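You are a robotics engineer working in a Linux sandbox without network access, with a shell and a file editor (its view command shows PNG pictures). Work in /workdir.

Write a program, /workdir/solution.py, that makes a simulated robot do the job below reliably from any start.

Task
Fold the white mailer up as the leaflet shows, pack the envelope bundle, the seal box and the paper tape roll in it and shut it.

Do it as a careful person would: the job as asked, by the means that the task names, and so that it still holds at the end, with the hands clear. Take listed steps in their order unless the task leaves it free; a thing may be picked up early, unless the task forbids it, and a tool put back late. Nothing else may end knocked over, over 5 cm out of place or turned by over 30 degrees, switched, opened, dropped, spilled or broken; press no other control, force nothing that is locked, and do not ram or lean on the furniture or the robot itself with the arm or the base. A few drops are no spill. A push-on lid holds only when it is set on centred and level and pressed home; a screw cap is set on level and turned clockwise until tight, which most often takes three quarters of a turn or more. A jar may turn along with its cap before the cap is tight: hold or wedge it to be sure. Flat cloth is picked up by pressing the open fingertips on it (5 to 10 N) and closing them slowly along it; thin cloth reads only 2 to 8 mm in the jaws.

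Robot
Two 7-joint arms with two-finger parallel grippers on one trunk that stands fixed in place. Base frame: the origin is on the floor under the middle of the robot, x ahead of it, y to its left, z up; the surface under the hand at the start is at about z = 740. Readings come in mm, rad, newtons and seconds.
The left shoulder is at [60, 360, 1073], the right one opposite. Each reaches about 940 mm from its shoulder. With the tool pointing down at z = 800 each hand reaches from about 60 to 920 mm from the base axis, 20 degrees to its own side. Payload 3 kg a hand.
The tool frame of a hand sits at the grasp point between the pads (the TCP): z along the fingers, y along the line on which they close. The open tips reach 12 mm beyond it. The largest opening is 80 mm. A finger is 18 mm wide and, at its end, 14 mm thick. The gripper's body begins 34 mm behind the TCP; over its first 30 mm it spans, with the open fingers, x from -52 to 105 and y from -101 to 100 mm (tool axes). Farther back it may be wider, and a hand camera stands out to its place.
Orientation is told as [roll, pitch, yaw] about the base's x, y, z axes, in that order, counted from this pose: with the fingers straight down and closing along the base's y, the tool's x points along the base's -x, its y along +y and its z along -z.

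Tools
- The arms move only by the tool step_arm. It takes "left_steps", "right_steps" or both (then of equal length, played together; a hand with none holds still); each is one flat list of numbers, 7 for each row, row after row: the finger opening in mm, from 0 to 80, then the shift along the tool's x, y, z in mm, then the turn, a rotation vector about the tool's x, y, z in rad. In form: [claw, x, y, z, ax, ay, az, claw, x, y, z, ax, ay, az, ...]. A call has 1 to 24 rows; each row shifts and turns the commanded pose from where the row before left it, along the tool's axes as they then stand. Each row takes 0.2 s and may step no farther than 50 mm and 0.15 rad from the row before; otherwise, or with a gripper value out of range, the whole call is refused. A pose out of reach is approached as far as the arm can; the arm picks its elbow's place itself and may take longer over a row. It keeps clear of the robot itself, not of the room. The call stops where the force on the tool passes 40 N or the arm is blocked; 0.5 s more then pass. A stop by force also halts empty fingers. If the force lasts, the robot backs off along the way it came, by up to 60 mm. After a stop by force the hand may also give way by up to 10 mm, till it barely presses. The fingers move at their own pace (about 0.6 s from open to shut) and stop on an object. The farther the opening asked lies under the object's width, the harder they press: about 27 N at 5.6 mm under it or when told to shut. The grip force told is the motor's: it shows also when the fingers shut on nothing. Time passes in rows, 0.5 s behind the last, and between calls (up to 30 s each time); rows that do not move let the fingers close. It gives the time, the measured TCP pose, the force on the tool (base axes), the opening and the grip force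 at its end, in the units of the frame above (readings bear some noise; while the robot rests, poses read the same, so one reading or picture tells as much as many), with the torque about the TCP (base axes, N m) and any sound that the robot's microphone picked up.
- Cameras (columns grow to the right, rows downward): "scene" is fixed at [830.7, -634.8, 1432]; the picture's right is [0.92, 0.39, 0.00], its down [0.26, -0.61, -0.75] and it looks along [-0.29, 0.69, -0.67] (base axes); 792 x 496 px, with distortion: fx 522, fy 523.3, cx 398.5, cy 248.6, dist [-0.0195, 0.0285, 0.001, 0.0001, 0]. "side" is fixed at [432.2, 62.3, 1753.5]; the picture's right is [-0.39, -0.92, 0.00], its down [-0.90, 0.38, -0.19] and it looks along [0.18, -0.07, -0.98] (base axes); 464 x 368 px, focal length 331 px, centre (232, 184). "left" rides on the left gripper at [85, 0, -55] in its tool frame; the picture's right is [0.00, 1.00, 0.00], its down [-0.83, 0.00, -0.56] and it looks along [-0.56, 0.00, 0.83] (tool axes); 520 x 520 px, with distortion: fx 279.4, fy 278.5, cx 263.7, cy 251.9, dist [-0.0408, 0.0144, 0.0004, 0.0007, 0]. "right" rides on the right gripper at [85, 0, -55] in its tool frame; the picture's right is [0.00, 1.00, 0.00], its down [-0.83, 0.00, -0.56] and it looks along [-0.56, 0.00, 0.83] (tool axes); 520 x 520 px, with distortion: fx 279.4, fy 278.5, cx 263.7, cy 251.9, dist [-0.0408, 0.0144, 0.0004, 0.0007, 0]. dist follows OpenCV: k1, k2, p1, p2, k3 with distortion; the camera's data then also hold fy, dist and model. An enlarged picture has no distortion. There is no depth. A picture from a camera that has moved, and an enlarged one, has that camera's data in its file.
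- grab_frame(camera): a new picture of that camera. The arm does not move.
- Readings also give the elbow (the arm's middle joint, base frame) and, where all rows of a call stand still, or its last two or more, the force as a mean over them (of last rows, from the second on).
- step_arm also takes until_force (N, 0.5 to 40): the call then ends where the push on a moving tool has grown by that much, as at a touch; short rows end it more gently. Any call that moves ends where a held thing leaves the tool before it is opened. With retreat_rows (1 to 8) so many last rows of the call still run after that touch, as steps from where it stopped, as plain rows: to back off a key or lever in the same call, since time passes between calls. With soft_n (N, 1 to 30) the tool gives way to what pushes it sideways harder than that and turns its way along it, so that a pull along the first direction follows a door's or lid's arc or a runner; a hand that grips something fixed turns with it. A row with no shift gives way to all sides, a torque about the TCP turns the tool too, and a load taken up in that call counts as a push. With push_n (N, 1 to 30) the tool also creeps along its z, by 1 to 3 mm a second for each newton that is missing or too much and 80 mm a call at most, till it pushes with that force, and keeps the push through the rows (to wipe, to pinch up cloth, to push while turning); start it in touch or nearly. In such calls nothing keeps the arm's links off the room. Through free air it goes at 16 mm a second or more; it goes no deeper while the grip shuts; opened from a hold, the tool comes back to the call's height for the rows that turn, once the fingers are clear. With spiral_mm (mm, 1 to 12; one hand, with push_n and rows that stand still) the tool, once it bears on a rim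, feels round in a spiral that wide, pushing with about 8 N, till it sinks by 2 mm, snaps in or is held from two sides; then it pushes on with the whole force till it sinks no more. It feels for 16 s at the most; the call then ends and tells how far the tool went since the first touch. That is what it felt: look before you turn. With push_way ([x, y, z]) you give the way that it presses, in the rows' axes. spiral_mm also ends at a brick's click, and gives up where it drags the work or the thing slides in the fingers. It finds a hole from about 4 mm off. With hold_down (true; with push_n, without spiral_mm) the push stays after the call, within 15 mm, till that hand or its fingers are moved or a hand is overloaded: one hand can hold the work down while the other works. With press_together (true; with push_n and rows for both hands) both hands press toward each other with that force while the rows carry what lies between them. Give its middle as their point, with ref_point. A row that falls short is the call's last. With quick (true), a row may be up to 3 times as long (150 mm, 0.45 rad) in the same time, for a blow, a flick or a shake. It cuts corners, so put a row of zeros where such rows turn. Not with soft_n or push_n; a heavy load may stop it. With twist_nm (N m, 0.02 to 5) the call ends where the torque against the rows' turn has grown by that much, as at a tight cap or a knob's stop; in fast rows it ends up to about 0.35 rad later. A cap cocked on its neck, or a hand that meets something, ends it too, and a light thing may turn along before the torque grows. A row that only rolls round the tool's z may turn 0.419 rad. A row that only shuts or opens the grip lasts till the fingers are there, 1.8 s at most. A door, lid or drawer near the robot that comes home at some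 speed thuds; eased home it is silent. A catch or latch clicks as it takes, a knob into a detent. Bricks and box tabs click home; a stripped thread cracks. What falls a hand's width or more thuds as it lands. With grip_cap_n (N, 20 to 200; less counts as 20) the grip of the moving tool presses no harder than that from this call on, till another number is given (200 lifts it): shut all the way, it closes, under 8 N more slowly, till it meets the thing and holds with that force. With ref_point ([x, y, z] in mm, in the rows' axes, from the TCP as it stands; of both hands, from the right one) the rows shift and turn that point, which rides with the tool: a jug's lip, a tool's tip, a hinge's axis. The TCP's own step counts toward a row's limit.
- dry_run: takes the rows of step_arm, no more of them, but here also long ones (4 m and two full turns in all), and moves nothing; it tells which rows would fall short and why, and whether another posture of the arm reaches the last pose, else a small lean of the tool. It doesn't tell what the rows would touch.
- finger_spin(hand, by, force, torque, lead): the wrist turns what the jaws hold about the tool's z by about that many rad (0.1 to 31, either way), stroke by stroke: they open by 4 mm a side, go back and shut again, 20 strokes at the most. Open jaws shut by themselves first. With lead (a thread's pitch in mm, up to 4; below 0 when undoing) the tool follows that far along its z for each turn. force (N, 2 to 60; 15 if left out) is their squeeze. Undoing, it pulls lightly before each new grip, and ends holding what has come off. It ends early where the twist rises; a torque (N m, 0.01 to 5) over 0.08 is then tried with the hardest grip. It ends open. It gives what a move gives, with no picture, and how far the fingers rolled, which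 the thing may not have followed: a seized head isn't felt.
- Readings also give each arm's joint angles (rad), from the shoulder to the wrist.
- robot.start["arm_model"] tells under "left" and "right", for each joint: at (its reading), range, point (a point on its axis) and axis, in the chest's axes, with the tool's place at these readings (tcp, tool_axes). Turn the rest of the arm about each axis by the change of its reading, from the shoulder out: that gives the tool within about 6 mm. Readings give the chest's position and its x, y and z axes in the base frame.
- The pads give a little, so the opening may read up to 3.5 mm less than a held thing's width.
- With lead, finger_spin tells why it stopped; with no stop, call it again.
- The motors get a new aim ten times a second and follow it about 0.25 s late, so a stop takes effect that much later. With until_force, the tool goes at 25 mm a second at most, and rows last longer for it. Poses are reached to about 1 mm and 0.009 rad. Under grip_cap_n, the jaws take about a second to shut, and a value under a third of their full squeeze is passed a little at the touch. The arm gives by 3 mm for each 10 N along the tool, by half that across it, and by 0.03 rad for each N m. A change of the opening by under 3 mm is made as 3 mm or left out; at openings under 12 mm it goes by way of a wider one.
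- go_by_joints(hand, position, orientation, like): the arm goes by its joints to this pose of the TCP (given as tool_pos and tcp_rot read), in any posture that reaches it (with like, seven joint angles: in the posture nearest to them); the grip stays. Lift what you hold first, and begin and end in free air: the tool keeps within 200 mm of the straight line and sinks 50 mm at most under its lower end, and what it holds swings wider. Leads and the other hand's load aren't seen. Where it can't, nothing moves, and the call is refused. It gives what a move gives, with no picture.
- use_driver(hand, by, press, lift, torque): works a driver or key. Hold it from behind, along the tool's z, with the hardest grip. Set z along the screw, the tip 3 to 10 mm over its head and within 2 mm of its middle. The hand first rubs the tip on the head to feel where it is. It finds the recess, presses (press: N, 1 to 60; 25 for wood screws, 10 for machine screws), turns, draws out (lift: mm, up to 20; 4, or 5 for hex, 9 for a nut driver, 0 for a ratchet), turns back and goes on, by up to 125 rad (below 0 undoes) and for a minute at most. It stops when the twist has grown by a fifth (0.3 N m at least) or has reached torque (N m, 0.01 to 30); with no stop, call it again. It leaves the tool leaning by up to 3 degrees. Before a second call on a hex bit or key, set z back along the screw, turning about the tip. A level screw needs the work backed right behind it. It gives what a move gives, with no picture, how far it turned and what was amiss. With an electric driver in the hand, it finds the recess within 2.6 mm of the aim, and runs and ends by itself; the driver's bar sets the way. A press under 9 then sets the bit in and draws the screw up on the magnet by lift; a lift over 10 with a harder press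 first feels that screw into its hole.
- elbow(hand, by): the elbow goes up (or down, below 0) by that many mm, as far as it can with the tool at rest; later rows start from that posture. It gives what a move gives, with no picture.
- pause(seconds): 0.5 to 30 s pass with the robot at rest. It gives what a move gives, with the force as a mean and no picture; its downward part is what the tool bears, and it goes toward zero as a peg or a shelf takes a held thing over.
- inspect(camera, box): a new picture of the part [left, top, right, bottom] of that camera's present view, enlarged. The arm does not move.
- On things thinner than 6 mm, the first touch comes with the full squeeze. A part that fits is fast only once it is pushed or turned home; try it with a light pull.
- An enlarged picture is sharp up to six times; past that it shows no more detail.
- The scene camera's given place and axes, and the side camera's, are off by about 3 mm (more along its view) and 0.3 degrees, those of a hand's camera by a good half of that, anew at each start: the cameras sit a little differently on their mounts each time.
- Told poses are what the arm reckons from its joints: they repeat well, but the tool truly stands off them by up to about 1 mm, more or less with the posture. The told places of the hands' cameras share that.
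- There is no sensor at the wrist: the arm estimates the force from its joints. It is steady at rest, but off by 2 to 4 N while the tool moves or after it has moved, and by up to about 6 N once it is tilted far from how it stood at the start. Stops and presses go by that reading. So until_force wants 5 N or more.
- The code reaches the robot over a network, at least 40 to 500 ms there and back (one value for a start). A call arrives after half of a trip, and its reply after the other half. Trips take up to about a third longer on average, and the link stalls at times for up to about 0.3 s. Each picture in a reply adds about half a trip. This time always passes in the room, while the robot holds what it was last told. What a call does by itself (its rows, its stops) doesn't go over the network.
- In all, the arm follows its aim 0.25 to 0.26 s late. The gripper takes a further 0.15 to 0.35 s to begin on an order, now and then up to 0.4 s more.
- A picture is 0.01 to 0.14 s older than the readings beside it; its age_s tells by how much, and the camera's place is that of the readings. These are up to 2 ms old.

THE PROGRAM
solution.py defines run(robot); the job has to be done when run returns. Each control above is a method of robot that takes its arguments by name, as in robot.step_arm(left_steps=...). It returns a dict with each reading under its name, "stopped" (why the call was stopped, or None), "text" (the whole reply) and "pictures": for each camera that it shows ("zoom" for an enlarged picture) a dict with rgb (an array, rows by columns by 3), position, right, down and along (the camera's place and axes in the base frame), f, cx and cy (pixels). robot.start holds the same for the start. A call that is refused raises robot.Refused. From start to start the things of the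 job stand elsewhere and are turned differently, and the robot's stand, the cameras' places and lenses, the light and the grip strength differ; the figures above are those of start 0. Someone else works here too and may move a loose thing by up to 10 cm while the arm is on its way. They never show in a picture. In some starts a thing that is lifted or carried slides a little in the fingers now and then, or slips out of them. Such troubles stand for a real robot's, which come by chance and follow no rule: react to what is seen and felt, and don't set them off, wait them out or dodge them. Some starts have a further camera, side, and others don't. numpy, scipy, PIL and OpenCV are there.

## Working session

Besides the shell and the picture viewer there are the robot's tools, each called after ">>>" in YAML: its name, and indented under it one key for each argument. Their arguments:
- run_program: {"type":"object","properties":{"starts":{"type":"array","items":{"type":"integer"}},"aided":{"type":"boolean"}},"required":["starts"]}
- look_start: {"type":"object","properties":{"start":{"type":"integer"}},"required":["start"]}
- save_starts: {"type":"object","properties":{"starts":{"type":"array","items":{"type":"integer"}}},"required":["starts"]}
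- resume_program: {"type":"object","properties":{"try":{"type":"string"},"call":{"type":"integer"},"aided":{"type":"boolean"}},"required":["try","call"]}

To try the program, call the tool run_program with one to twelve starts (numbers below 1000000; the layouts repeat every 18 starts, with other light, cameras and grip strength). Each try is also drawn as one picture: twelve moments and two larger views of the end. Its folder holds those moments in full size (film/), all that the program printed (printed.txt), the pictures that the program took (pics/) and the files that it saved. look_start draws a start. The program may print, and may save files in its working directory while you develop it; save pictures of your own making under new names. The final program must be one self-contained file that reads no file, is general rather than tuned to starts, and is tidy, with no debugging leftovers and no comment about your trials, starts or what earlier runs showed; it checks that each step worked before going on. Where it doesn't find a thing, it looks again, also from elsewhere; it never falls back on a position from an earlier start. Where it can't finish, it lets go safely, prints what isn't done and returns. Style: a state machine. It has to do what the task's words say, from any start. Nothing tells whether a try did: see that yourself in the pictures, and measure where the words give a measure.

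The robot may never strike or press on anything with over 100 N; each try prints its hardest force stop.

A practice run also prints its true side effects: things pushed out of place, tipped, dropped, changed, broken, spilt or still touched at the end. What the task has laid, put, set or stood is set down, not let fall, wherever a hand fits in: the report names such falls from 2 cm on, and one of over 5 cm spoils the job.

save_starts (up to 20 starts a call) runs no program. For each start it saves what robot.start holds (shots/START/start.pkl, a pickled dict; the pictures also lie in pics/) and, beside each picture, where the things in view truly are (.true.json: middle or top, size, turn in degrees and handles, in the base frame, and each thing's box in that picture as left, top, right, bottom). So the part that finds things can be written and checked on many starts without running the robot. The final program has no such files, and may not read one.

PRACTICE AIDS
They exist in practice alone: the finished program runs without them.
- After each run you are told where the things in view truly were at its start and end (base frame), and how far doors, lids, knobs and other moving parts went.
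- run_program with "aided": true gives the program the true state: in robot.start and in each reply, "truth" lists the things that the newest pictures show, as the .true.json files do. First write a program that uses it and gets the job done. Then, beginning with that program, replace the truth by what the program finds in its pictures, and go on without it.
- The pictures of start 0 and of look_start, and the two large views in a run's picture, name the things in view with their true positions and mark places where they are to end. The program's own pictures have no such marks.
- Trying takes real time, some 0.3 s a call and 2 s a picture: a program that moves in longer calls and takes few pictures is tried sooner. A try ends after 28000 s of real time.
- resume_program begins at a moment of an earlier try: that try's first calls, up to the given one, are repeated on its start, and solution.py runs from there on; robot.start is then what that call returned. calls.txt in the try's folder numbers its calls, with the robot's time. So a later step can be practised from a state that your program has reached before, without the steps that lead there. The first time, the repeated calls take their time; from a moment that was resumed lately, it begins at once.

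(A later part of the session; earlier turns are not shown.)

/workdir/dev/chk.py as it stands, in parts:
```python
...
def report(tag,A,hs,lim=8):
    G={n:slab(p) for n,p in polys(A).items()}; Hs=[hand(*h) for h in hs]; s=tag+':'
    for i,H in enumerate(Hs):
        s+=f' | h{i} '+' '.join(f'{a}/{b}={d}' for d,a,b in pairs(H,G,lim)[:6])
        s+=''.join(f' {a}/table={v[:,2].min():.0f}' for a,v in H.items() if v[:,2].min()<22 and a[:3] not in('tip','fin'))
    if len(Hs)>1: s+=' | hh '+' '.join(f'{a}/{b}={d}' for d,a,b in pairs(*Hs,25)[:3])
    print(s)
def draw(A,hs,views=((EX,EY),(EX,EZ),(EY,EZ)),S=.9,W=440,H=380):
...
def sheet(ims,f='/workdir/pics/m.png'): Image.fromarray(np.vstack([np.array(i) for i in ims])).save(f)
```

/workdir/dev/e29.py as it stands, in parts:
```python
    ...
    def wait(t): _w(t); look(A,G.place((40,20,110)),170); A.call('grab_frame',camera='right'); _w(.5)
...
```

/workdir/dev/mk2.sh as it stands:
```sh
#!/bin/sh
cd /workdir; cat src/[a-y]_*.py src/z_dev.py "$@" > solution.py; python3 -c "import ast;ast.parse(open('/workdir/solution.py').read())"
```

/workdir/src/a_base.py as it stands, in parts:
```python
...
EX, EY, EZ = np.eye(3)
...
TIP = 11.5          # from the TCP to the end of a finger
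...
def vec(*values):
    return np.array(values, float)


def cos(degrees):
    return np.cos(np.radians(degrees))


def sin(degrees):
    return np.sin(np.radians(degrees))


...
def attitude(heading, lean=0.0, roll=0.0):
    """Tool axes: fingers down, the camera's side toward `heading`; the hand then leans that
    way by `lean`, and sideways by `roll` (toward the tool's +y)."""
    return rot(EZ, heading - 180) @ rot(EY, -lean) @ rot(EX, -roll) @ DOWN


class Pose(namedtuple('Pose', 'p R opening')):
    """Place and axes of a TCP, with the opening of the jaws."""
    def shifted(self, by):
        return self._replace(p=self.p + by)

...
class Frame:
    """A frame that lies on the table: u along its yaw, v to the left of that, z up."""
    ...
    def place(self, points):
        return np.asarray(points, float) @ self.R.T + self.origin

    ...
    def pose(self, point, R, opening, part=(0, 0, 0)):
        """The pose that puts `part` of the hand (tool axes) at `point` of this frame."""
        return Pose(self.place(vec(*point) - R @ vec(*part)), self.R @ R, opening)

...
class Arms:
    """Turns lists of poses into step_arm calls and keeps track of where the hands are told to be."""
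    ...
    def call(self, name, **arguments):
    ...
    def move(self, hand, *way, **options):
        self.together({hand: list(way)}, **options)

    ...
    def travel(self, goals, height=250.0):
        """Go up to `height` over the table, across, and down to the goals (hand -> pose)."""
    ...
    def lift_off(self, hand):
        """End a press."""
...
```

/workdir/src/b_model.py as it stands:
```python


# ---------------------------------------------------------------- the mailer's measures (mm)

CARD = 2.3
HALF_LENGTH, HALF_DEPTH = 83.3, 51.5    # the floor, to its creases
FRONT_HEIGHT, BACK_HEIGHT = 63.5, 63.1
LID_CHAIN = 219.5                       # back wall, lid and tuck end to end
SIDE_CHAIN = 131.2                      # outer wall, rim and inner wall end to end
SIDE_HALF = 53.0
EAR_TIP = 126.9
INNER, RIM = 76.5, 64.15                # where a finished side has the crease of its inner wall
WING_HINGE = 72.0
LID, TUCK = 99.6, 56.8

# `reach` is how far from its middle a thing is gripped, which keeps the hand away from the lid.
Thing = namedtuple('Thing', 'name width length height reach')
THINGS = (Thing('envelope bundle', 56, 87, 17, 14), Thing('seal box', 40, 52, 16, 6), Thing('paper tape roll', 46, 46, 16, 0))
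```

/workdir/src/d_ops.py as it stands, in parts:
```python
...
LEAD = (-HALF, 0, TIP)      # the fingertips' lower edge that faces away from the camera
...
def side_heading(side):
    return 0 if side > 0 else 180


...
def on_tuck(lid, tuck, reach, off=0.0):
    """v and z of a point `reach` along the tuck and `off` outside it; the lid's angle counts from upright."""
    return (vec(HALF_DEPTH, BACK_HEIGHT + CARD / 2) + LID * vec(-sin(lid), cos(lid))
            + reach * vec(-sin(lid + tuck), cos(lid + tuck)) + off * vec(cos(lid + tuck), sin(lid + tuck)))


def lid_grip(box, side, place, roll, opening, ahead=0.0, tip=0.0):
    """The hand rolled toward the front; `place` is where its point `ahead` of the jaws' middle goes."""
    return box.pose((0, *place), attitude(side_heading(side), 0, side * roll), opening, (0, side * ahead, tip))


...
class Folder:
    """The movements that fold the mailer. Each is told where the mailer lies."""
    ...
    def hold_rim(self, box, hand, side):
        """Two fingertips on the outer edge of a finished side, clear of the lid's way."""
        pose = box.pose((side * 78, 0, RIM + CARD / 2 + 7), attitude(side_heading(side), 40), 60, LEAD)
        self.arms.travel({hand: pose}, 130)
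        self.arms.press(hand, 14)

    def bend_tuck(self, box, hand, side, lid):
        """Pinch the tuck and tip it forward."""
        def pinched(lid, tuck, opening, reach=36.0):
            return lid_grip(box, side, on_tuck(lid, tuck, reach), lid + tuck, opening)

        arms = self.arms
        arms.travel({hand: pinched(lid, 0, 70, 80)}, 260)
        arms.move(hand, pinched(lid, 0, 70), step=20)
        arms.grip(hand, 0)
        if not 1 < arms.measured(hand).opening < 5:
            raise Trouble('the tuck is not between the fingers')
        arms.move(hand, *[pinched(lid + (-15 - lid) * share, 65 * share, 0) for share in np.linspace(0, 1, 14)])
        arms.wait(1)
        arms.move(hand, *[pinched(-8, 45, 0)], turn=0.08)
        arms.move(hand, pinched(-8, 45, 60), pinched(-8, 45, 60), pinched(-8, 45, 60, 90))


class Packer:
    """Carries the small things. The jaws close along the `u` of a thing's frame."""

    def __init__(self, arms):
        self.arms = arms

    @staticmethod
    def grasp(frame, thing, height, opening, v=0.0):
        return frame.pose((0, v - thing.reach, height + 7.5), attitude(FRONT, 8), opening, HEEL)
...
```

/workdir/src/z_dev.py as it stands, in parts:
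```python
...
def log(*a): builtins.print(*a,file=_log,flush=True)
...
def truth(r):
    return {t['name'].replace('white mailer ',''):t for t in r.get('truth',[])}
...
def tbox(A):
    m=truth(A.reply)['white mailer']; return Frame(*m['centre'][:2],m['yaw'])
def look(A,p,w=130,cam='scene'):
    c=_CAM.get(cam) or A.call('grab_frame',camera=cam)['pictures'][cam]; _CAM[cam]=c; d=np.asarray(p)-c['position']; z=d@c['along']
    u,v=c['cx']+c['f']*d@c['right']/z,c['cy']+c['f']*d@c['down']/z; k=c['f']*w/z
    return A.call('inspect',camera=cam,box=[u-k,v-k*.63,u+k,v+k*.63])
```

```bash
cd /workdir && cat dev/geo.py dev/chk.py dev/e30.py dev/mont.py dev/cam.py && dev/S 12
```

```text
import numpy as np
from scipy.spatial.transform import Rotation as Rot
def rot(axis,d): a=np.asarray(axis,float); return Rot.from_rotvec(a/np.linalg.norm(a)*np.radians(d)).as_matrix()
def arc(c,r,a0,a1,n=5): return [(c[0]+r*np.cos(t),c[1]+r*np.sin(t)) for t in np.radians(np.linspace(a0,a1,n))]
def panels():
    P={'floor':(None,None,None,[(-83.3,-51.5),(83.3,-51.5),(83.3,51.5),(-83.3,51.5)]),
       'fw':('floor',(0,-51.5),(-1,0),[(-80.5,-51.5),(80.5,-51.5),(80.5,-115)]+arc((0,-115),11,0,180,7)+[(-80.5,-115)]),
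       'bw':('floor',(0,51.5),(1,0),[(-80.5,51.5),(80.5,51.5),(80.5,114.6),(-80.5,114.6)]),
       'l':('bw',(0,114.6),(1,0),[(-73,114.6),(73,114.6),(73,214.2),(-73,214.2)]),
       'tf':('l',(0,214.2),(1,0),[(-67.5,214.2),(67.5,214.2)]+arc((45.5,249),22,0,90)+arc((-45.5,249),22,90,180))}
    ear=[(3.5,0),(3.5,43),(7,47),(45.5,47),(60,22),(61.5,0)]
    for n,s in (('r',1),('l',-1)):
        ax=(0,-s)
        P[n+'fe']=('fw',(s*79.9,0),ax,[(s*(79.9+l),-51.5-h) for h,l in ear])
        P[n+'be']=('bw',(s*79.9,0),ax,[(s*(79.9+l),51.5+h) for h,l in ear])
        P[n+'ow']=('floor',(s*83.3,0),ax,[(s*83.3,-53),(s*146.3,-53),(s*146.3,53),(s*83.3,53)])
        P[n+'wt']=(n+'ow',(s*146.3,0),ax,[(s*146.3,-53),(s*153.1,-53),(s*153.1,53),(s*146.3,53)])
        P[n+'iw']=(n+'wt',(s*153.1,0),ax,[(s*u,v) for u,v in [(153.1,-49),(214.5,-45.5),(214.5,-9.5),(217.5,-9.5),(217.5,9.5),(214.5,9.5),(214.5,45.5),(153.1,49)]])
        P[n+'lw']=('l',(s*72,0),ax,[(s*u,v) for u,v in [(72,117),(92,122),(110,134),(122,147),(126.5,159),(126.5,188.5),(73,207.5)]])
    return P
PAN=panels()
def poses(A):
    T={}
    for n,(par,pt,ax,poly) in PAN.items():
        if par is None: T[n]=(np.eye(3),np.zeros(3)); continue
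        R=rot((*ax,0),A.get(n,0)); c=np.array((*pt,1.15)); Rp,tp=T[par]
        T[n]=(Rp@R,Rp@(c-R@c)+tp)
    return T
def polys(A):
    T=poses(A); return {n:np.array([(*p,1.15) for p in PAN[n][3]])@T[n][0].T+T[n][1] for n in PAN}
import sys; sys.path.insert(0,'/workdir/dev')
from geo import *
from PIL import Image,ImageDraw
from scipy.spatial import ConvexHull,cKDTree
EX,EY,EZ=np.eye(3)
def V(*a): return np.array(a,float)
def unit(v): return np.asarray(v,float)/np.linalg.norm(v)
def frame(z,x):
    z=unit(z); x=unit(np.asarray(x,float)-z*np.dot(x,z)); return np.column_stack([x,np.cross(z,x),z])
def loft(*secs):
    return np.array([(x,y,z) for z,x0,x1,y0,y1 in secs for x in (x0,x1) for y in (y0,y1)],float)
def parts(o):
    P={}
    for n,s in (('+',1),('-',-1)):
        P['tip'+n]=loft((11.5,-9,9,s*o/2,s*(o/2+13.5)),(-7.5,-9,9,s*o/2,s*(o/2+13.5)))
        P['fin'+n]=loft((-7.5,-9,9,s*o/2,s*(o/2+13.5)),(-24,-10.5,10.5,s*o/2,s*(o/2+24.5)),(-36,-10.5,10.5,s*o/2,s*(o/2+24.5)))
    P['body']=loft((-35,-20,20,-101,101),(-95,-32,32,-101,101),(-112,-32,32,-90,90))
    P['box']=loft((-47,-52,-20,-16.5,16.5),(-85,-52,-20,-16.5,16.5))
    P['cam']=loft((-50,75,108,-22,22),(-85,75,108,-22,22))
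    P['brk']=loft((-55,20,80,-12,12),(-80,20,80,-12,12))
    P['wrist']=np.array([(45*np.cos(t),45*np.sin(t),z) for t in np.arange(12)*np.pi/6 for z in (-112,-260)])
    return P
def hand(p,R,o): return {n:v@R.T+p for n,v in parts(o).items()}
def slab(poly):
    n=unit(np.cross(poly[1]-poly[0],poly[2]-poly[1])); return np.vstack([poly+1.15*n,poly-1.15*n])
def dist(A,B):
    # Gilbert's algorithm on convex point sets; 0 when they overlap
    w=A[0]-B[0]
    W=[w]
    from scipy.optimize import nnls
    for i in range(60):
        s=A[np.argmin(A@w)]-B[np.argmax(B@w)]
        if w@w-w@s<1e-2*np.sqrt(w@w)+1e-9: break
        W.append(s); M=np.array(W).T
        x,_=nnls(np.vstack([M,1e4*np.ones(len(W))]),V(0,0,0,1e4)); w=M@x/x.sum(); W=[q for q,k in zip(W,x) if k>1e-9]
        if w@w<1e-4: return 0.
    return float(np.sqrt(w@w))
def pairs(H,G,lim):
    out=[]
    for a,A in H.items():
        for b,B in G.items():
            if np.linalg.norm(np.maximum(0,np.maximum(A.min(0)-B.max(0),B.min(0)-A.max(0))))>lim: continue
            d=dist(A,B)
            if d<lim: out.append((round(d,1),a,b))
    return sorted(out)
def report(tag,A,hs,lim=8):
    G={n:slab(p) for n,p in polys(A).items()}; Hs=[hand(*h) for h in hs]; s=tag+':'
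    for i,H in enumerate(Hs):
        s+=f' | h{i} '+' '.join(f'{a}/{b}={d}' for d,a,b in pairs(H,G,lim)[:6])
        s+=''.join(f' {a}/table={v[:,2].min():.0f}' for a,v in H.items() if v[:,2].min()<22 and a[:3] not in('tip','fin'))
    if len(Hs)>1: s+=' | hh '+' '.join(f'{a}/{b}={d}' for d,a,b in pairs(*Hs,25)[:3])
    print(s)
def draw(A,hs,views=((EX,EY),(EX,EZ),(EY,EZ)),S=.9,W=440,H=380):
    im=Image.new('RGB',(W*len(views),H),'white'); D=ImageDraw.Draw(im)
    for k,(a,b) in enumerate(views):
        px=lambda p:(k*W+W/2+S*(p@a),(H*.6 if b[2]<.5 else H-20)-S*(p@b))
        for p in polys(A).values(): D.polygon([px(q) for q in p],outline='black')
        for h,c in zip(hs,('red','blue')):
            for v in hand(*h).values():
                q=np.array([px(t) for t in v]); D.polygon([tuple(t) for t in q[ConvexHull(q).vertices]],outline=c)
    return im
def sheet(ims,f='/workdir/pics/m.png'): Image.fromarray(np.vstack([np.array(i) for i in ims])).save(f)
def run(robot):
    A=Arms(robot); W=Folder(A); P=Packer(A)
    A.call('grab_frame',camera='side'); B=tbox(A); T=truth(A.reply)
    low=2.3
    for th,hand in zip(THINGS,('left','left','right')):
        t=T[th.name]; side=1 if hand=='right' else -1
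        yaw=t['yaw']+90 if 'roll' not in th.name else 180
        lo=60 if hand=='left' else 125; heading=(yaw-lo)%180+lo
        P.pick(hand,th,Frame(*t['centre'][:2],heading+90)); B=tbox(A); P.bring(hand,th,B,side); P.lay(hand,th,tbox(A),low)
        A.call('grab_frame',camera=hand); log(truth(A.reply).get(th.name))
        low+=th.height
        A.travel({hand:Pose(B.place((side*250,-80,200)),attitude(180),80)},130)
    for F,K,side in (('left','right',1),('right','left',-1)):
        A.call('grab_frame',camera='side'); B=tbox(A)
        W.pinch_front(B,F,middle_grip(-side)); W.fold_wing(tbox(A),K,side)
        A.travel({K:Pose(B.place((side*280,-60,200)),attitude(side_heading(side)-90),80)},130)
        W.let_go_front(B,F,middle_grip(-side)); A.travel({F:Pose(B.place((-side*280,-60,200)),attitude(side_heading(-side)-90),80)},130)
    A.call('grab_frame',camera='side'); look(A,B.place((0,0,80)),200); A.wait(1)
import sys,glob
from PIL import Image,ImageDraw
d=sorted(glob.glob('/workdir/runs/*'))[-1]
pat=sys.argv[1] if len(sys.argv)>1 else '*zoom'
if len(sys.argv)>2: d=glob.glob('/workdir/runs/'+sys.argv[2]+'*')[0]
fs=sorted(glob.glob(f'{d}/pics/{pat}.png')); 
if len(sys.argv)>3: fs=fs[int(sys.argv[3]):]
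ims=[Image.open(f).convert('RGB') for f in fs]
n=len(ims); c=1 if n==1 else 2 if n<=4 else 3 if n<=12 else 4; w=min(792,1500//c); H=max(int(w*i.height/i.width) for i in ims)
M=Image.new('RGB',(c*w,-(-n//c)*H))
for i,(im,f) in enumerate(zip(ims,fs)):
    im=im.resize((w,int(w*im.height/im.width)),Image.LANCZOS); ImageDraw.Draw(im).text((4,4),f.split('/')[-1],fill='yellow'); M.paste(im,(i%c*w,i//c*H))
M.save('/workdir/pics/m.png')
import json, numpy as np, cv2
from PIL import Image
def load(png):
    c=json.load(open(png[:-4]+'.json'))
    for k in ('position','right','down','along','dist'):
        if k in c: c[k]=np.array(c[k],float)
    c['rgb']=np.array(Image.open(png).convert('RGB'))
    return c
def project(c,P):
    P=np.asarray(P,float)-c['position']
    z=P@c['along']; x=P@c['right']/z; y=P@c['down']/z
    if 'dist' in c:
        k1,k2,p1,p2,k3=c['dist']; r2=x*x+y*y; g=1+k1*r2+k2*r2*r2+k3*r2**3
        x,y=x*g+2*p1*x*y+p2*(r2+2*x*x), y*g+p1*(r2+2*y*y)+2*p2*x*y
    return np.stack([c['cx']+c['f']*x,c['cy']+c.get('fy',c['f'])*y],-1)
def ortho(c,O,U,V,ur,vr,s):
    u=np.arange(ur[0],ur[1],1/s); v=np.arange(vr[1],vr[0],-1/s)
    P=np.asarray(O,float)+u[None,:,None]*np.asarray(U)+v[:,None,None]*np.asarray(V)
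    p=project(c,P).astype(np.float32)
    h,w=c['rgb'].shape[:2]
    ok=(p[...,0]>1)&(p[...,0]<w-2)&(p[...,1]>1)&(p[...,1]<h-2)
    return cv2.remap(c['rgb'],p[...,0]-.5,p[...,1]-.5,cv2.INTER_CUBIC),ok
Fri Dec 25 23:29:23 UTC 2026
/workdir/runs/043_start0
[69] 538s fold_wing:571 L[660 122 858]F[-2  1 -1]o34 | ([562.0, 0.0, 742.0], -90.0, 0) l=6 rlw=97  
[70] 544s fold_wing:572 L[604  72 858]F[-2  4  0]o26 | ([564.0, 0.0, 742.0], -91.0, 0) llw=124 l=4  
[71] 546s fold_wing:572 L[611  60 858]F[-2  2 -1]o8 | ([563.0, 0.0, 742.0], -91.0, 0) llw=170 l=4  
[72] 550s fold_wing:573  | ([563.0, 0.0, 742.0], -91.0, 0) llw=170 l=4  
[73] 552s fold_wing:574 L[608 125 858]F[-1  0 -2]o46 | ([563.0, 1.0, 742.0], -90.0, 0) llw=98 rlw=97  
[74] 556s  L[504 282 940]F[1 0 1]o80 | ([563.0, 1.0, 742.0], -90.0, 0) l=6 rlw=97  
[75] 557s  L[503 281 940]F[1 0 0]o80 | ([563.0, 1.0, 742.0], -90.0, 0) l=6 rlw=97  
[76] 559s let_go_front:469 R[511 -39 786]F[-3  1  0]o50 | ([563.0, 1.0, 741.0], -90.0, 0) l=6 rlw=97  
[77] 560s let_go_front:470 R[488 -39 833]F[1 3 0]o50 | ([563.0, 1.0, 741.0], -90.0, 0) llw=98 l=6 rlw=97  
[78] 564s  R[ 503 -278  940]F[-3  3  0]o80 | ([563.0, 1.0, 741.0], -90.0, 0) llw=98 rlw=97  
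[79] 565s  R[ 503 -279  940]F[-3  3  0]o80 | ([563.0, 1.0, 741.0], -90.0, 0) llw=98 rlw=97  
[83] 567s   | ([563.0, 1.0, 741.0], -90.0, 0) llw=98 rlw=97  
281 567.1 s pause
```

```bash
cd /workdir && cat dev/e20.py dev/e21.py dev/e22.py dev/e25.py dev/e26.py dev/e27.py dev/e28.py; ls runs/043_start0 runs/043_start0/film
```

```text
def run(robot):
    A=Arms(robot); W=Folder(A); B=tbox(A)
    A.call('grab_frame',camera='side')
    G=Frame(590,50,180)
    W.slide(B,G,{'left':(-1,1),'right':(1,-1)} if 0 else {'left':(-1,-1),'right':(1,1)})
    F,K,side='left','right',1
    W.start_lid(tbox(A),F,K)
    W.start_front(tbox(A),K,F,side)
    W.raise_back(tbox(A),F,K,side)
    W.raise_front(tbox(A),K,F,side)
    A.travel({K:Pose(vec(500,-350,990),attitude(180),80)})
    A.call('grab_frame',camera='side'); B=tbox(A)
    W.pinch_front(B,F,-1); G=Frame(560,0,-90); W.carry(B,G,F,-1); look(A,G.place((0,0,80)),220); A.wait(1)
def run(robot):
    A=Arms(robot); W=Folder(A)
    A.call('grab_frame',camera='side')
    F,K,side='left','right',1
    W.start_front(tbox(A),K,F,side)
    W.raise_back(tbox(A),F,K,side)
    W.raise_front(tbox(A),K,F,side)
    A.travel({K:Pose(vec(500,-350,990),attitude(270),80)})
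    A.call('grab_frame',camera='side'); B=tbox(A)
    W.pinch_front(B,F,-1); G=Frame(560,0,-90); W.carry(B,G,F,-1); look(A,G.place((0,0,80)),220); A.wait(1)
def run(robot):
    A=Arms(robot); W=Folder(A); A.aim['left']=A.aim['left'].opened(0)
    A.call('grab_frame',camera='side'); B=tbox(A)
    W.fold_ear(B,'right',1,FRONT_EAR_WAY)
    W.fold_ear(tbox(A),'right',1,BACK_EAR_WAY)
    B=tbox(A)
    level=W.start_side(B,'right',1); log('level',level)
    A.call('grab_frame',camera='side')
    W.roll_side(tbox(A),'right',1,level)
    look(A,B.place((60,0,60)),150); A.wait(1)
def run(robot):
    A=Arms(robot); W=Folder(A); A.aim['left']=A.aim['left'].opened(0)
    A.call('grab_frame',camera='side'); B=tbox(A)
    W.let_go_front(B,'left',-1)
    A.travel({'left':ear_push(B,-1,*FRONT_EAR_WAY[0]).shifted(EZ*160)})
    A.call('grab_frame',camera='side'); B=tbox(A)
    W.pinch_front(B,'right',1); h='left'
    W.fold_ear(tbox(A),h,-1,FRONT_EAR_WAY)
    W.fold_ear(tbox(A),h,-1,BACK_EAR_WAY)
    B=tbox(A)
    level=W.start_side(B,h,-1); log('level',level)
    A.call('grab_frame',camera='side'); B=tbox(A)
    W.roll_side(B,h,-1,level); W.lock_side(B,h,-1); W.leave_side(B,h,-1)
    A.travel({h:Pose(vec(480,300,990),attitude(180),80)})
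    W.let_go_front(B,'right',1)
    A.travel({'right':Pose(vec(430,-300,990),attitude(180),80)})
    A.call('grab_frame',camera='side')
    look(A,B.place((0,0,80)),200); A.wait(1)
def run(robot):
    A=Arms(robot); W=Folder(A); A.aim['right']=A.aim['right'].opened(0); h='left'; side=-1
    A.call('grab_frame',camera='side'); B=Frame(560,-1,-90)
    pass
    pass
    W.lock_side(B,h,-1); W.leave_side(B,h,-1)
    A.travel({h:Pose(vec(480,300,990),attitude(180),80)})
    W.let_go_front(B,'right',1)
    A.travel({'right':Pose(vec(430,-300,990),attitude(180),80)})
    A.call('grab_frame',camera='side')
    look(A,B.place((0,0,80)),200); A.wait(1)
def run(robot):
    A=Arms(robot); W=Folder(A); A.aim['right']=A.aim['right'].opened(0); h='left'; side=-1
    A.call('grab_frame',camera='side'); box=Frame(560,-1,-90)
    def astride(z, opening, roll=1.5):
        return box.pose((side * 80.2, -9, z), attitude(FRONT, 0, -side * roll), opening)
    def go(*p,**k):
        A.move(h,*p,**k); log('    o',A.reply[h+'_opening'],'gf',A.reply[h+'_finger_force'],'z',A.reply[h+'_tool_pos'][2]-740,[ (abbr(n),t['now']) for n,t in truth(A.reply).items() if n in('left wall top','left inner wall','left outer wall')])
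    go(astride(46,13),astride(46,9),astride(46,9))
    go(astride(35,9),step=3)
    go(astride(30,9),step=2)
    go(astride(25,9),step=2)
    go(astride(25,12),astride(25,12))
    go(astride(38,12))
    go(astride(38,50),astride(38,50))
def dry(A,h,goal,tag):
    start=A.aim[h]; h0,h1=A.heading(h,start.R),A.heading(h,goal.R)
    rows=[start.toward(goal,s) for s in (.5,1)]
    r=A.call('dry_run',**{h+'_steps':A._steps(h,rows)}); log(tag,h,r['text'][:400].replace('\n',' / '))
def run(robot):
    A=Arms(robot); W=Folder(A)
    A.call('grab_frame',camera='side'); B=tbox(A); T=truth(A.reply)
    low=2.3
    for name,hand in (('envelope bundle','left'),('seal box','left'),('paper tape roll','right')):
        t=T[name]; side=1 if hand=='right' else -1
        yaw=t['yaw']+90 if name!='paper tape roll' else 180
        lo=60 if hand=='left' else 125; heading=(yaw-lo)%180+lo
        I=Frame(*t['centre'][:2],heading+90); off=6.5 if 'bundle' in name else 4
        def hold(F,z,o,v=0): return F.pose((0,v-off,z+7.5),attitude(FRONT,8),o,HEEL)
        width=t['size'][0]
        A.travel({hand:hold(I,30,80)},120); A.move(hand,hold(I,0,80),step=15); A.grip(hand,0); log(name,'grip',A.reply[hand+'_opening'])
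        A.move(hand,hold(I,28,0),step=15)
        A.travel({hand:hold(B,28,0,4.5).shifted(B.R@vec(side*200,-15,0))},45)
        A.move(hand,hold(B,28,0,4.5).shifted(B.R@vec(side*135,-15,0)),hold(B,78,0,4.5).shifted(B.R@vec(side*125,-15,0)),hold(B,78,0,4.5),step=25)
        A.call('grab_frame',camera=hand)
        A.move(hand,hold(B,max(low+1.5,15),0,4.5),step=12)
        A.grip(hand,width+10); A.move(hand,hold(B,90,width+10,0),step=25)
        A.call('grab_frame',camera=hand); log(truth(A.reply).get(name))
        low+=t['size'][2]
        A.travel({hand:Pose(B.place((side*250,-80,200)),attitude(180),80)},130)
    for h,side in (('right',1),('left',-1)):
        dry(A,h,B.pose((side*60,20,120),attitude(side_heading(side),70),60),'cam down')
        dry(A,h,B.pose((side*60,20,120),attitude(side_heading(-side),-70),60),'cam up')
        dry(A,h,B.pose((side*90,0,75),attitude(side_heading(-side),-70),60),'rim cam up')
        dry(A,h,B.pose((side*90,0,75),attitude(side_heading(side),40),60),'rim 40')
        dry(A,h,B.pose((0,60,190),attitude(side_heading(side),0,side*55),60),'tuck roll')
        dry(A,h,B.pose((0,-30,100),attitude(side_heading(side),0,side*30),60),'close')
    A.call('grab_frame',camera='side'); look(A,B.place((0,0,80)),200); A.wait(1)
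runs/043_start0:
calls.txt
film
film.png
log.txt
pics
printed.txt
solution.py

runs/043_start0/film:
00_406s.png
01_430s.png
02_430s.png
03_455s.png
04_479s.png
05_508s.png
06_508s.png
07_536s.png
08_565s.png
09_565s.png
10_565s.png
11_567s.png
```

```bash
cd /workdir && cat > dev/c6.py <<'EOF'
import sys; sys.path.insert(0,'dev')
import chk
exec(open('src/a_base.py').read()+open('src/b_model.py').read()+open('src/d_ops.py').read())
B=Frame(0,0,0); B.origin[2]=0
base=dict(fw=90,bw=90,rfe=90,lfe=90,rbe=90,lbe=90,row=90,low=90,rwt=90,lwt=90,riw=90,liw=90,rlw=97,llw=97)
side=1
hold=B.pose((-78, 0, RIM + CARD / 2 + 1), attitude(side_heading(-1), 40), 60, LEAD)
ims=[]
def show(tag,l,t,p):
    A=dict(base,l=l,tf=t); chk.report(f'{tag} l={l} t={t} o={p.opening:.0f} p={p.p.round()}',A,[p,hold],10); ims.append(chk.draw(A,[p,hold]))
for l,t in((5,0),(-45,105),(-5,62)):
    show('pinch',l,t,lid_grip(B,side,on_tuck(l,t,36),l+t,2.4))
def vee(l,t,roll,r=32,gap=0):
    P=on_tuck(l,t,r,CARD/2); H=vec(HALF_DEPTH,RIM); n=vec(cos(l),sin(l)); back=vec(cos(roll),sin(roll))
    o=((H-P)@n+CARD/2)/(back@n)
    o=min(80,o+gap)
    return lid_grip(B,side,P,roll,o,o/2,TIP)
for l,t,roll,gap in((-12,62,-30,60),(10,100,-20,20),(25,118,-5,0),(55,116,20,0),(65,112,22,0)):
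    show('vee',l,t,vee(l,t,roll,gap=gap))
chk.sheet([ims[i] for i in (1,3,5,7)])
EOF
python3 dev/c6.py
```

```text
pinch l=5 t=0 o=2 p=[  0.  40. 199.]: | h0 fin-/tf=0.0 tip-/tf=0.0 fin+/tf=0.1 tip+/tf=0.1 | h1 tip+/low=0.0 tip+/lwt=0.0 tip-/low=0.0 tip-/lwt=0.0 tip+/lbe=1.3 tip-/lfe=1.3 | hh 
pinch l=-45 t=105 o=2 p=[  0.  91. 153.]: | h0 fin-/tf=0.0 tip-/tf=0.0 fin+/tf=0.1 tip+/tf=0.1 | h1 tip+/low=0.0 tip+/lwt=0.0 tip-/low=0.0 tip-/lwt=0.0 tip+/lbe=1.3 tip-/lfe=1.3 | hh 
pinch l=-5 t=62 o=2 p=[  0.  30. 183.]: | h0 fin-/tf=0.0 tip-/tf=0.0 fin+/tf=0.1 tip+/tf=0.1 | h1 tip+/low=0.0 tip+/lwt=0.0 tip-/low=0.0 tip-/lwt=0.0 tip+/lbe=1.3 tip-/lfe=1.3 | hh 
vee l=-12 t=62 o=80 p=[ -0.  89. 173.]: | h0 tip+/tf=0.0 | h1 tip+/low=0.0 tip+/lwt=0.0 tip-/low=0.0 tip-/lwt=0.0 tip+/lbe=1.3 tip-/lfe=1.3 | hh 
vee l=10 t=100 o=58 p=[ -0.  35. 153.]: | h0 tip+/tf=0.0 | h1 tip+/low=0.0 tip+/lwt=0.0 tip-/low=0.0 tip-/lwt=0.0 tip+/lbe=1.3 tip-/lfe=1.3 | hh 
vee l=25 t=118 o=35 p=[ -0.   7. 140.]: | h0 tip+/tf=0.0 tip-/l=0.0 fin-/l=9.5 | h1 tip+/low=0.0 tip+/lwt=0.0 tip-/low=0.0 tip-/lwt=0.0 tip+/lbe=1.3 tip-/lfe=1.3 | hh 
vee l=55 t=116 o=37 p=[ -0. -23. 107.]: | h0 tip+/tf=0.0 tip-/l=0.0 fin+/tf=9.2 | h1 tip+/low=0.0 tip+/lwt=0.0 tip-/low=0.0 tip-/lwt=0.0 tip+/lbe=1.3 tip-/lfe=1.3 | hh 
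vee l=65 t=112 o=43 p=[ -0. -26.  93.]: | h0 tip+/tf=0.0 tip-/l=0.0 tip+/fw=5.0 fin+/tf=8.0 | h1 tip+/low=0.0 tip+/lwt=0.0 tip-/low=0.0 tip-/lwt=0.0 tip+/lbe=1.3 tip-/lfe=1.3 | hh 
```

View /workdir/pics/m.png

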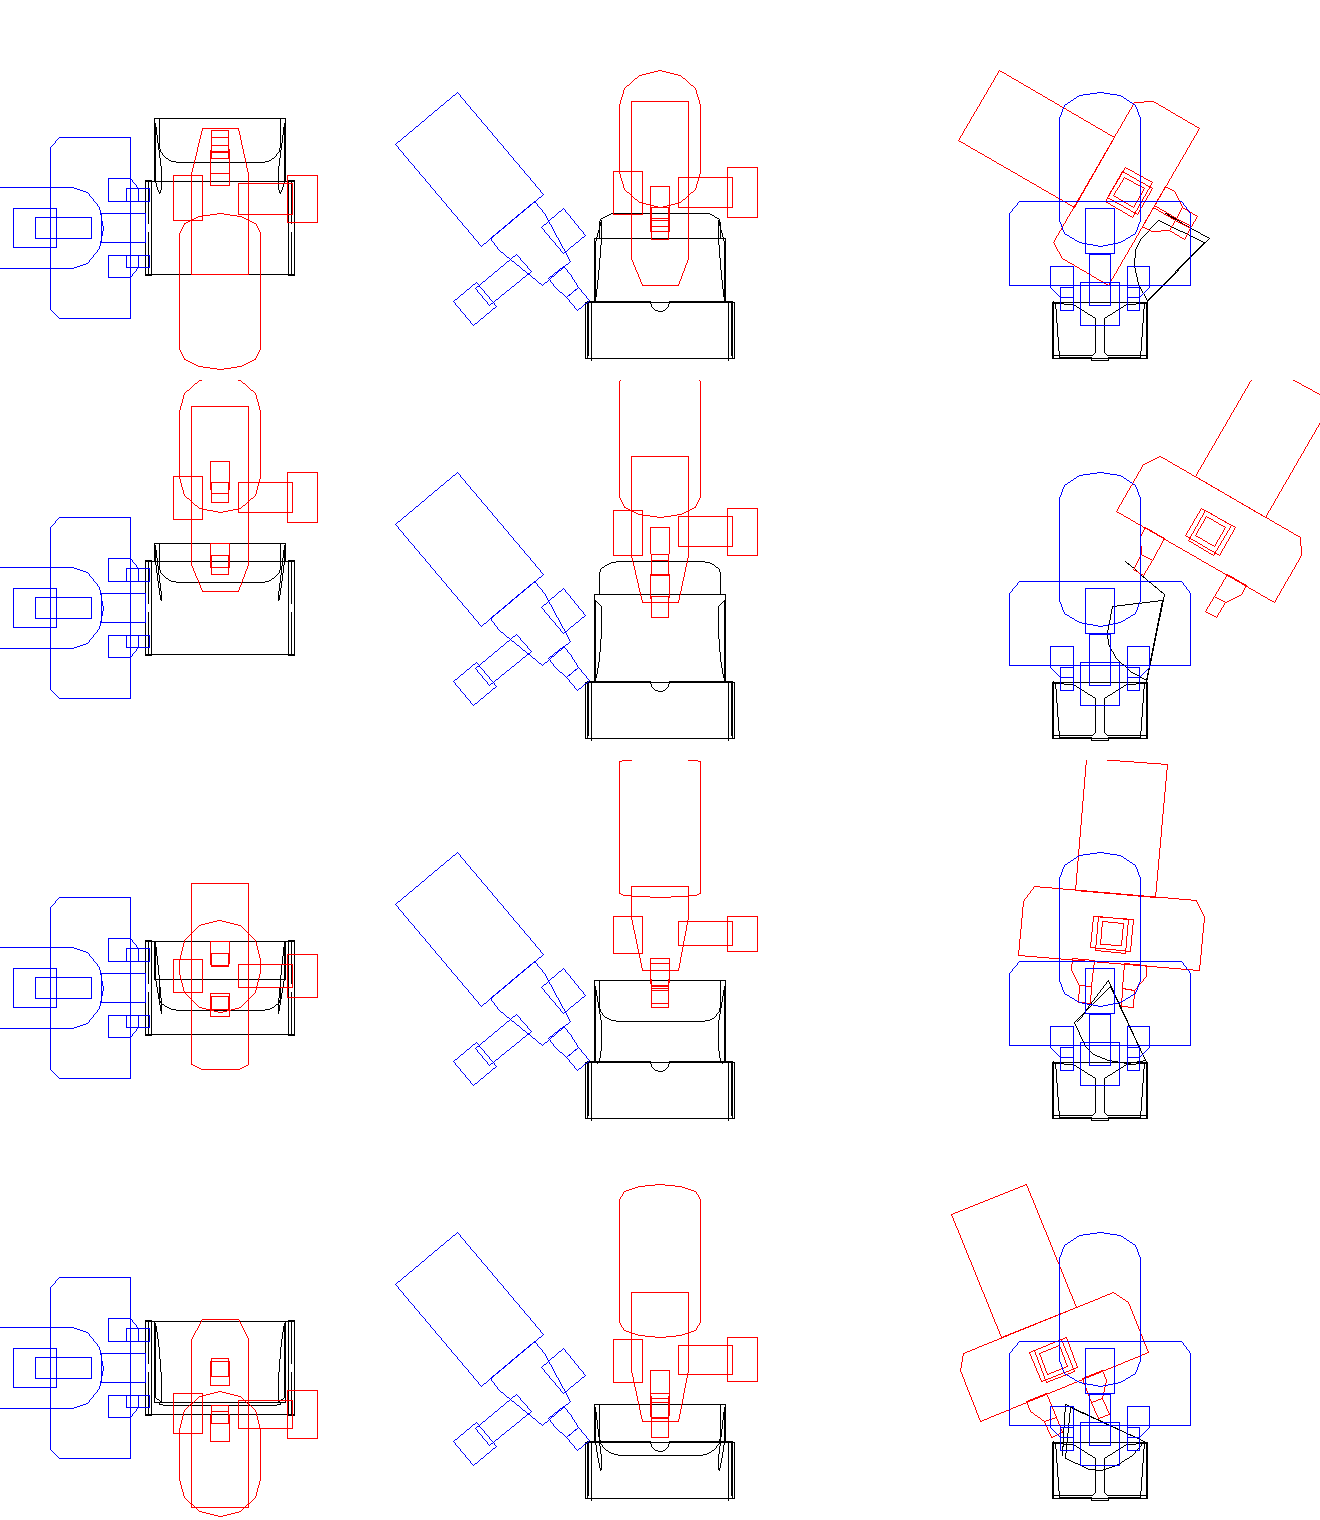

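```bash
cd /workdir && python3 - <<'EOF'
s=open('src/d_ops.py').read()
a=s.index("        arms.move(hand, *[pinched(lid + (-15 - lid)")
b=s.index("class Packer")
s=s[:a]+'''        arms.move(hand, *[pinched(lid + (-47 - lid) * share, 107 * share, 0) for share in np.linspace(0, 1, 20)])
        arms.wait(4)
        arms.move(hand, *[pinched(-47 + 47 * share, 107 - 47 * share, 0) for share in np.linspace(0, 1, 10)])
        arms.move(hand, *[pinched(0, 60, 70)] * 3, pinched(0, 60, 70, 90))

    def shut_lid(self, box, hand, side, lid, tuck):
        """Press the tuck round with one finger, take tuck and lid between the jaws and lead them down."""
        arms = self.arms

        def vee(lid, tuck, roll, slack=0.0):
            point = on_tuck(lid, tuck, 33, CARD / 2)
            span = ((vec(HALF_DEPTH, RIM) - point) @ vec(cos(lid), sin(lid)) + CARD / 2) / cos(lid - roll)
            opening = min(80, span + slack)
            return lid_grip(box, side, point, roll, opening, opening / 2, TIP)

        def through(*stations, count=8):
            return [vee(*point) for a, b in zip(stations, stations[1:]) for point in np.linspace(a, b, count + 1)[1:]]

        arms.travel({hand: vee(lid, tuck - 35, -25, 80).shifted(EZ * 20)}, 250)
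        arms.move(hand, vee(lid, tuck - 20, -25, 80), step=15)
        arms.move(hand, *through((lid, tuck - 20, -25, 80), (lid, 90, -25, 40), (12, 110, -15, 12)))
        arms.move(hand, *through((12, 110, -15, 12), (25, 119, -5, 0)))
        arms.move(hand, *through((25, 119, -5, 0), (55, 117, 20, 0)))
        arms.move(hand, *through((55, 117, 20, 0), (66, 111, 20, 0)))

        def on_lid(lid, roll, opening):
            return lid_grip(box, side, on_tuck(lid, 0, -33, CARD / 2), roll, opening, -opening / 2, TIP)

        arms.move(hand, *[on_lid(66, 20 - 12 * share, 45 + 35 * share) for share in np.linspace(0, 1, 6)])
        arms.move(hand, *[on_lid(angle, np.interp(angle, (66, 85), (8, 0)), 80) for angle in np.linspace(68, 92, 13)])
        arms.wait(3)
        arms.move(hand, on_lid(92, 0, 80).shifted(EZ * 60), step=10)


'''+s[b:]
open('src/d_ops.py','w').write(s)
EOF
cat > dev/e31.py <<'EOF'
def run(robot):
    A=Arms(robot); W=Folder(A)
    A.call('grab_frame',camera='side'); B=tbox(A)
    W.hold_rim(B,'left',-1)
    W.bend_tuck(B,'right',1,6)
    A.travel({'right':lid_grip(B,1,(60,260),-25,80).shifted(B.R[:,0]*150)})
    look(A,B.place((0,0,100)),200); A.wait(1)
    T=truth(A.reply); log([(n,t.get('now')) for n,t in T.items()])
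    W.shut_lid(B,'right',1,T['lid']['now'],T['tuck flap']['now'])
    A.lift_off('left')
    A.travel({h:Pose(B.place((s*280,-60,200)),attitude(side_heading(s)-90),80) for h,s in(('left',-1),('right',1))},130)
    look(A,B.place((0,0,60)),200); A.wait(5)
EOF
dev/mk2.sh dev/e31.py
```

```text
(no output)
```

>>> resume_program:
  try: "043_start0"
  call: 281
  aided: true

```text
start 0: the program ran to its end; ended at 642 s after 33 calls; force stops 0; side effects: none; picture: runs/044_start0/film.png
truly, at the start (base frame, mm): white mailer middle [577.0, 17.0, 742.0], turned -116.0 degrees; envelope bundle middle [601.0, 285.0, 748.0], turned -61.0 degrees; white mailer inside top [580.0, 15.0, 743.0], turned -116.0 degrees; seal box middle [458.0, 253.0, 748.0], turned 26.0 degrees; paper tape roll middle [612.0, -287.0, 748.0], turned 27.0 degrees; white mailer right inner wall middle [497.0, -149.0, 742.0], turned to -0.0 degrees (shut 90.0, open 0.0); white mailer right wall top middle [512.0, -118.0, 742.0], turned to -0.0 degrees (shut 90.0, open 0.0); white mailer right outer wall middle [527.0, -87.0, 742.0], turned to -0.0 degrees (shut 90.0, open 0.0); white mailer left inner wall middle [657.0, 182.0, 741.0], turned to -0.0 degrees (shut 90.0, open 0.0); white mailer right back ear middle [606.0, -111.0, 741.0], turned to 0.0 degrees (shut 90.0, open 0.0); white mailer left wall top middle [642.0, 152.0, 741.0], turned to -0.0 degrees (shut 90.0, open 0.0); white mailer right front ear middle [459.0, -40.0, 742.0], turned to 0.0 degrees (shut 90.0, open 0.0); white mailer left front ear middle [548.0, 145.0, 742.0], turned to -0.0 degrees (shut 90.0, open 0.0); white mailer right lid wing middle [683.0, -140.0, 741.0], turned to 0.0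 degrees (shut 90.0, open 0.0); gusset envelope left flap middle [599.0, -381.0, 741.0], turned to -0.0 degrees (shut 90.0, open 0.0); white mailer left outer wall middle [627.0, 120.0, 742.0], turned to -0.0 degrees (shut 90.0, open 0.0)
truly, at the end (base frame, mm): white mailer middle [555.0, -7.0, 741.0], turned -92.0 degrees; envelope bundle middle [558.0, -9.0, 751.0], turned -93.0 degrees; white mailer inside top [559.0, -7.0, 743.0], turned -92.0 degrees; seal box middle [557.0, -8.0, 768.0], turned 88.0 degrees; paper tape roll middle [547.0, -6.0, 784.0], turned 22.0 degrees; white mailer right wall top middle [551.0, -87.0, 805.0], turned to 87.7 degrees (shut 90.0, open 0.0); gusset envelope left flap middle [599.0, -381.0, 741.0], turned to -0.0 degrees (shut 90.0, open 0.0); white mailer left wall top middle [558.0, 73.0, 805.0], turned to 87.9 degrees (shut 90.0, open 0.0); white mailer right outer wall middle [551.0, -91.0, 773.0], turned to 89.6 degrees (shut 90.0, open 0.0); gusset envelope left gusset middle [599.0, -410.0, 741.0], turned to -0.0 degrees (shut 90.0, open 0.0); white mailer right inner wall middle [552.0, -84.0, 774.0], turned to 91.6 degrees (shut 90.0, open 0.0); white mailer right lid wing middle [553.0, -76.0, 780.0], turned to 97.3 degrees (shut 90.0, open 0.0); white mailer left outer wall middle [558.0, 76.0, 773.0], turned to 89.6 degrees (shut 90.0, open 0.0); white mailer left inner wall middle [558.0, 69.0, 774.0], turned to 91.5 degrees (shut 90.0, open 0.0); white mailer left lid wing middle [558.0, 61.0, 781.0], turned to 98.1 degrees (shut 90.0, open 0.0); gusset envelope bottom flap middle [483.0, -500.0, 741.0], turned to 0.0 degrees (shut 90.0, open 0.0)
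truly, parts that move: white mailer right inner wall turns from 90 (shut) to 0 (open) degrees: -0 at the start, -0 to 91.6 on the way, 91.6 at the end; white mailer right wall top turns from 90 (shut) to 0 (open) degrees: -0 at the start, -0 to 88.5 on the way, 87.7 at the end; white mailer right outer wall turns from 90 (shut) to 0 (open) degrees: -0 at the start, -0 to 89.6 on the way, 89.6 at the end; white mailer left inner wall turns from 90 (shut) to 0 (open) degrees: -0 at the start, -0 to 91.5 on the way, 91.5 at the end; white mailer right back ear turns from 90 (shut) to 0 (open) degrees: 0 at the start, 0 to 0 on the way, 0 at the end; white mailer left wall top turns from 90 (shut) to 0 (open) degrees: -0 at the start, -0 to 89.1 on the way, 87.9 at the end; white mailer right front ear turns from 90 (shut) to 0 (open) degrees: 0 at the start, 0 to 0 on the way, 0 at the end; white mailer left front ear turns from 90 (shut) to 0 (open) degrees: -0 at the start, -0 to -0 on the way, -0 at the end
```

```bash
cd /workdir && dev/S 60
```

```text
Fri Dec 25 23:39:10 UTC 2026
/workdir/runs/044_start0
[2] 571s hold_rim:581 L[563  92 817]F[ 0  1 -1]o60 | ([563.0, 1.0, 741.0], -90.0, 0) llw=98 l=6 rlw=97  
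[3] 572s hold_rim:581 L[564  94 815]F[-1  1 -1]o60 | ([563.0, 1.0, 741.0], -90.0, 0) llw=98 l=6 rlw=97  
[4] 573s hold_rim:582 L[564  94 812]F[-2  1 12]o60 | ([563.0, 1.0, 741.0], -90.0, 0) llw=98 l=6 rlw=97  
[5] 577s bend_tuck:590 R[595   2 982]F[-2  2  2]o70 | ([563.0, 1.0, 741.0], -90.0, 0) llw=98 l=6 rlw=97  
[6] 578s bend_tuck:590 R[596   1 983]F[-2  2  1]o70 | ([563.0, 1.0, 741.0], -90.0, 0) llw=98 l=6 rlw=97  
[7] 579s bend_tuck:591 R[600   1 939]F[-2  1  2]o70 | ([563.0, 1.0, 741.0], -90.0, 0) llw=98 l=6 rlw=97  
[8] 580s bend_tuck:592 R[601   1 939]F[-2  1  2]o3 | ([563.0, 1.0, 741.0], -90.0, 0) llw=98 l=7 rlw=97  
[9] 585s bend_tuck:595 R[657   2 893]F[-2  0  8]o3 | ([564.0, 0.0, 741.0], -89.0, 0) llw=98 l=-42 rlw=97 tf=105  
[10] 590s bend_tuck:596  | ([564.0, -1.0, 741.0], -89.0, 0) llw=98 l=-42 rlw=97 tf=106  
[11] 592s bend_tuck:597 R[584   1 923]F[0 1 3]o3 | ([564.0, -1.0, 741.0], -89.0, 0) llw=98 l=-2 rlw=97 tf=61  
[12] 595s bend_tuck:598 R[537   1 949]F[-2  1  1]o70 | ([564.0, -1.0, 741.0], -89.0, 0) llw=98 l=-11 rlw=97 tf=60  
[13] 599s  R[ 624 -149 1000]F[-2  0  1]o80 | ([564.0, -1.0, 741.0], -89.0, 0) llw=98 l=-11 rlw=97 tf=60  
[14] 600s  R[ 623 -150 1000]F[-2  0  1]o80 | ([564.0, -1.0, 741.0], -89.0, 0) llw=98 l=-11 rlw=97 tf=60  
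[17] 602s   | ([564.0, -1.0, 741.0], -89.0, 0) llw=98 l=-11 rlw=97 tf=60  
[('white mailer', None), ('envelope bundle', None), ('inside', None), ('seal box', None), ('paper tape roll', None), ('left wall top', 88.8), ('left outer wall', 90.4), ('left inner wall', 90.5), ('left lid wing', 98.2),
[18] 605s shut_lid:613 R[666   1 948]F[-1  1  0]o80 | ([564.0, -1.0, 741.0], -89.0, 0) llw=98 l=-11 rlw=97 tf=60  
[19] 606s shut_lid:613 R[667   1 948]F[-2  1  0]o80 | ([564.0, -1.0, 741.0], -89.0, 0) llw=98 l=-11 rlw=97 tf=60  
[20] 607s shut_lid:614 R[659   1 925]F[-1  1  1]o80 | ([564.0, -1.0, 741.0], -89.0, 0) llw=98 l=-11 rlw=97 tf=60  
[21] 611s shut_lid:615 R[592   0 891]F[-2  2  3]o48 | ([564.0, -1.0, 741.0], -89.0, 0) llw=98 l=12 rlw=97 tf=108  
[22] 613s shut_lid:616 R[571   1 881]F[-2  0  5]o37 | ([564.0, -1.0, 741.0], -89.0, 0) llw=98 l=22 rlw=97 tf=116  
[23] 616s shut_lid:617 R[540   0 848]F[-2  2  4]o39 | ([564.0, -2.0, 741.0], -89.0, 0) llw=98 l=53 rlw=97 tf=116  
[24] 619s shut_lid:618 R[538   1 832]F[-3  2  5]o47 | ([564.0, -2.0, 741.0], -89.0, 0) llw=98 l=65 rlw=97 tf=109  
[25] 621s shut_lid:623 R[513   0 840]F[-1  1  2]o80 | ([556.0, -7.0, 741.0], -92.0, 0) llw=98 l=61 rlw=97 tf=106  
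[26] 624s shut_lid:624 R[508   1 816]F[-3  0  5]o80 | ([555.0, -7.0, 741.0], -92.0, 0) llw=98 l=90 rlw=97 tf=90  
[27] 628s shut_lid:625  | ([555.0, -7.0, 741.0], -92.0, 0) llw=98 l=90 rlw=97 tf=89  
[28] 630s shut_lid:626 R[508   0 875]F[-2  2 -1]o80 | ([555.0, -7.0, 741.0], -92.0, 0) llw=98 l=90 rlw=97 tf=89  
[29] 631s  L[564  93 833]F[-1 -1 -1]o60 | ([555.0, -7.0, 741.0], -92.0, 0) llw=98 l=90 rlw=97 tf=89  
[30] 634s  L[502 282 940]F[0 0 0]o80 R[ 504 -280  940]F[-2  0  1]o80 | ([555.0, -7.0, 741.0], -92.0, 0) llw=98 rlw=97  
[31] 635s  L[503 280 940]F[1 0 0]o80 R[ 504 -279  940]F[-2  0  1]o80 | ([555.0, -7.0, 741.0], -92.0, 0) llw=98 rlw=97  
[33] 641s   | ([555.0, -7.0, 741.0], -92.0, 0) llw=98 rlw=97  
314 641.4 s pause
```

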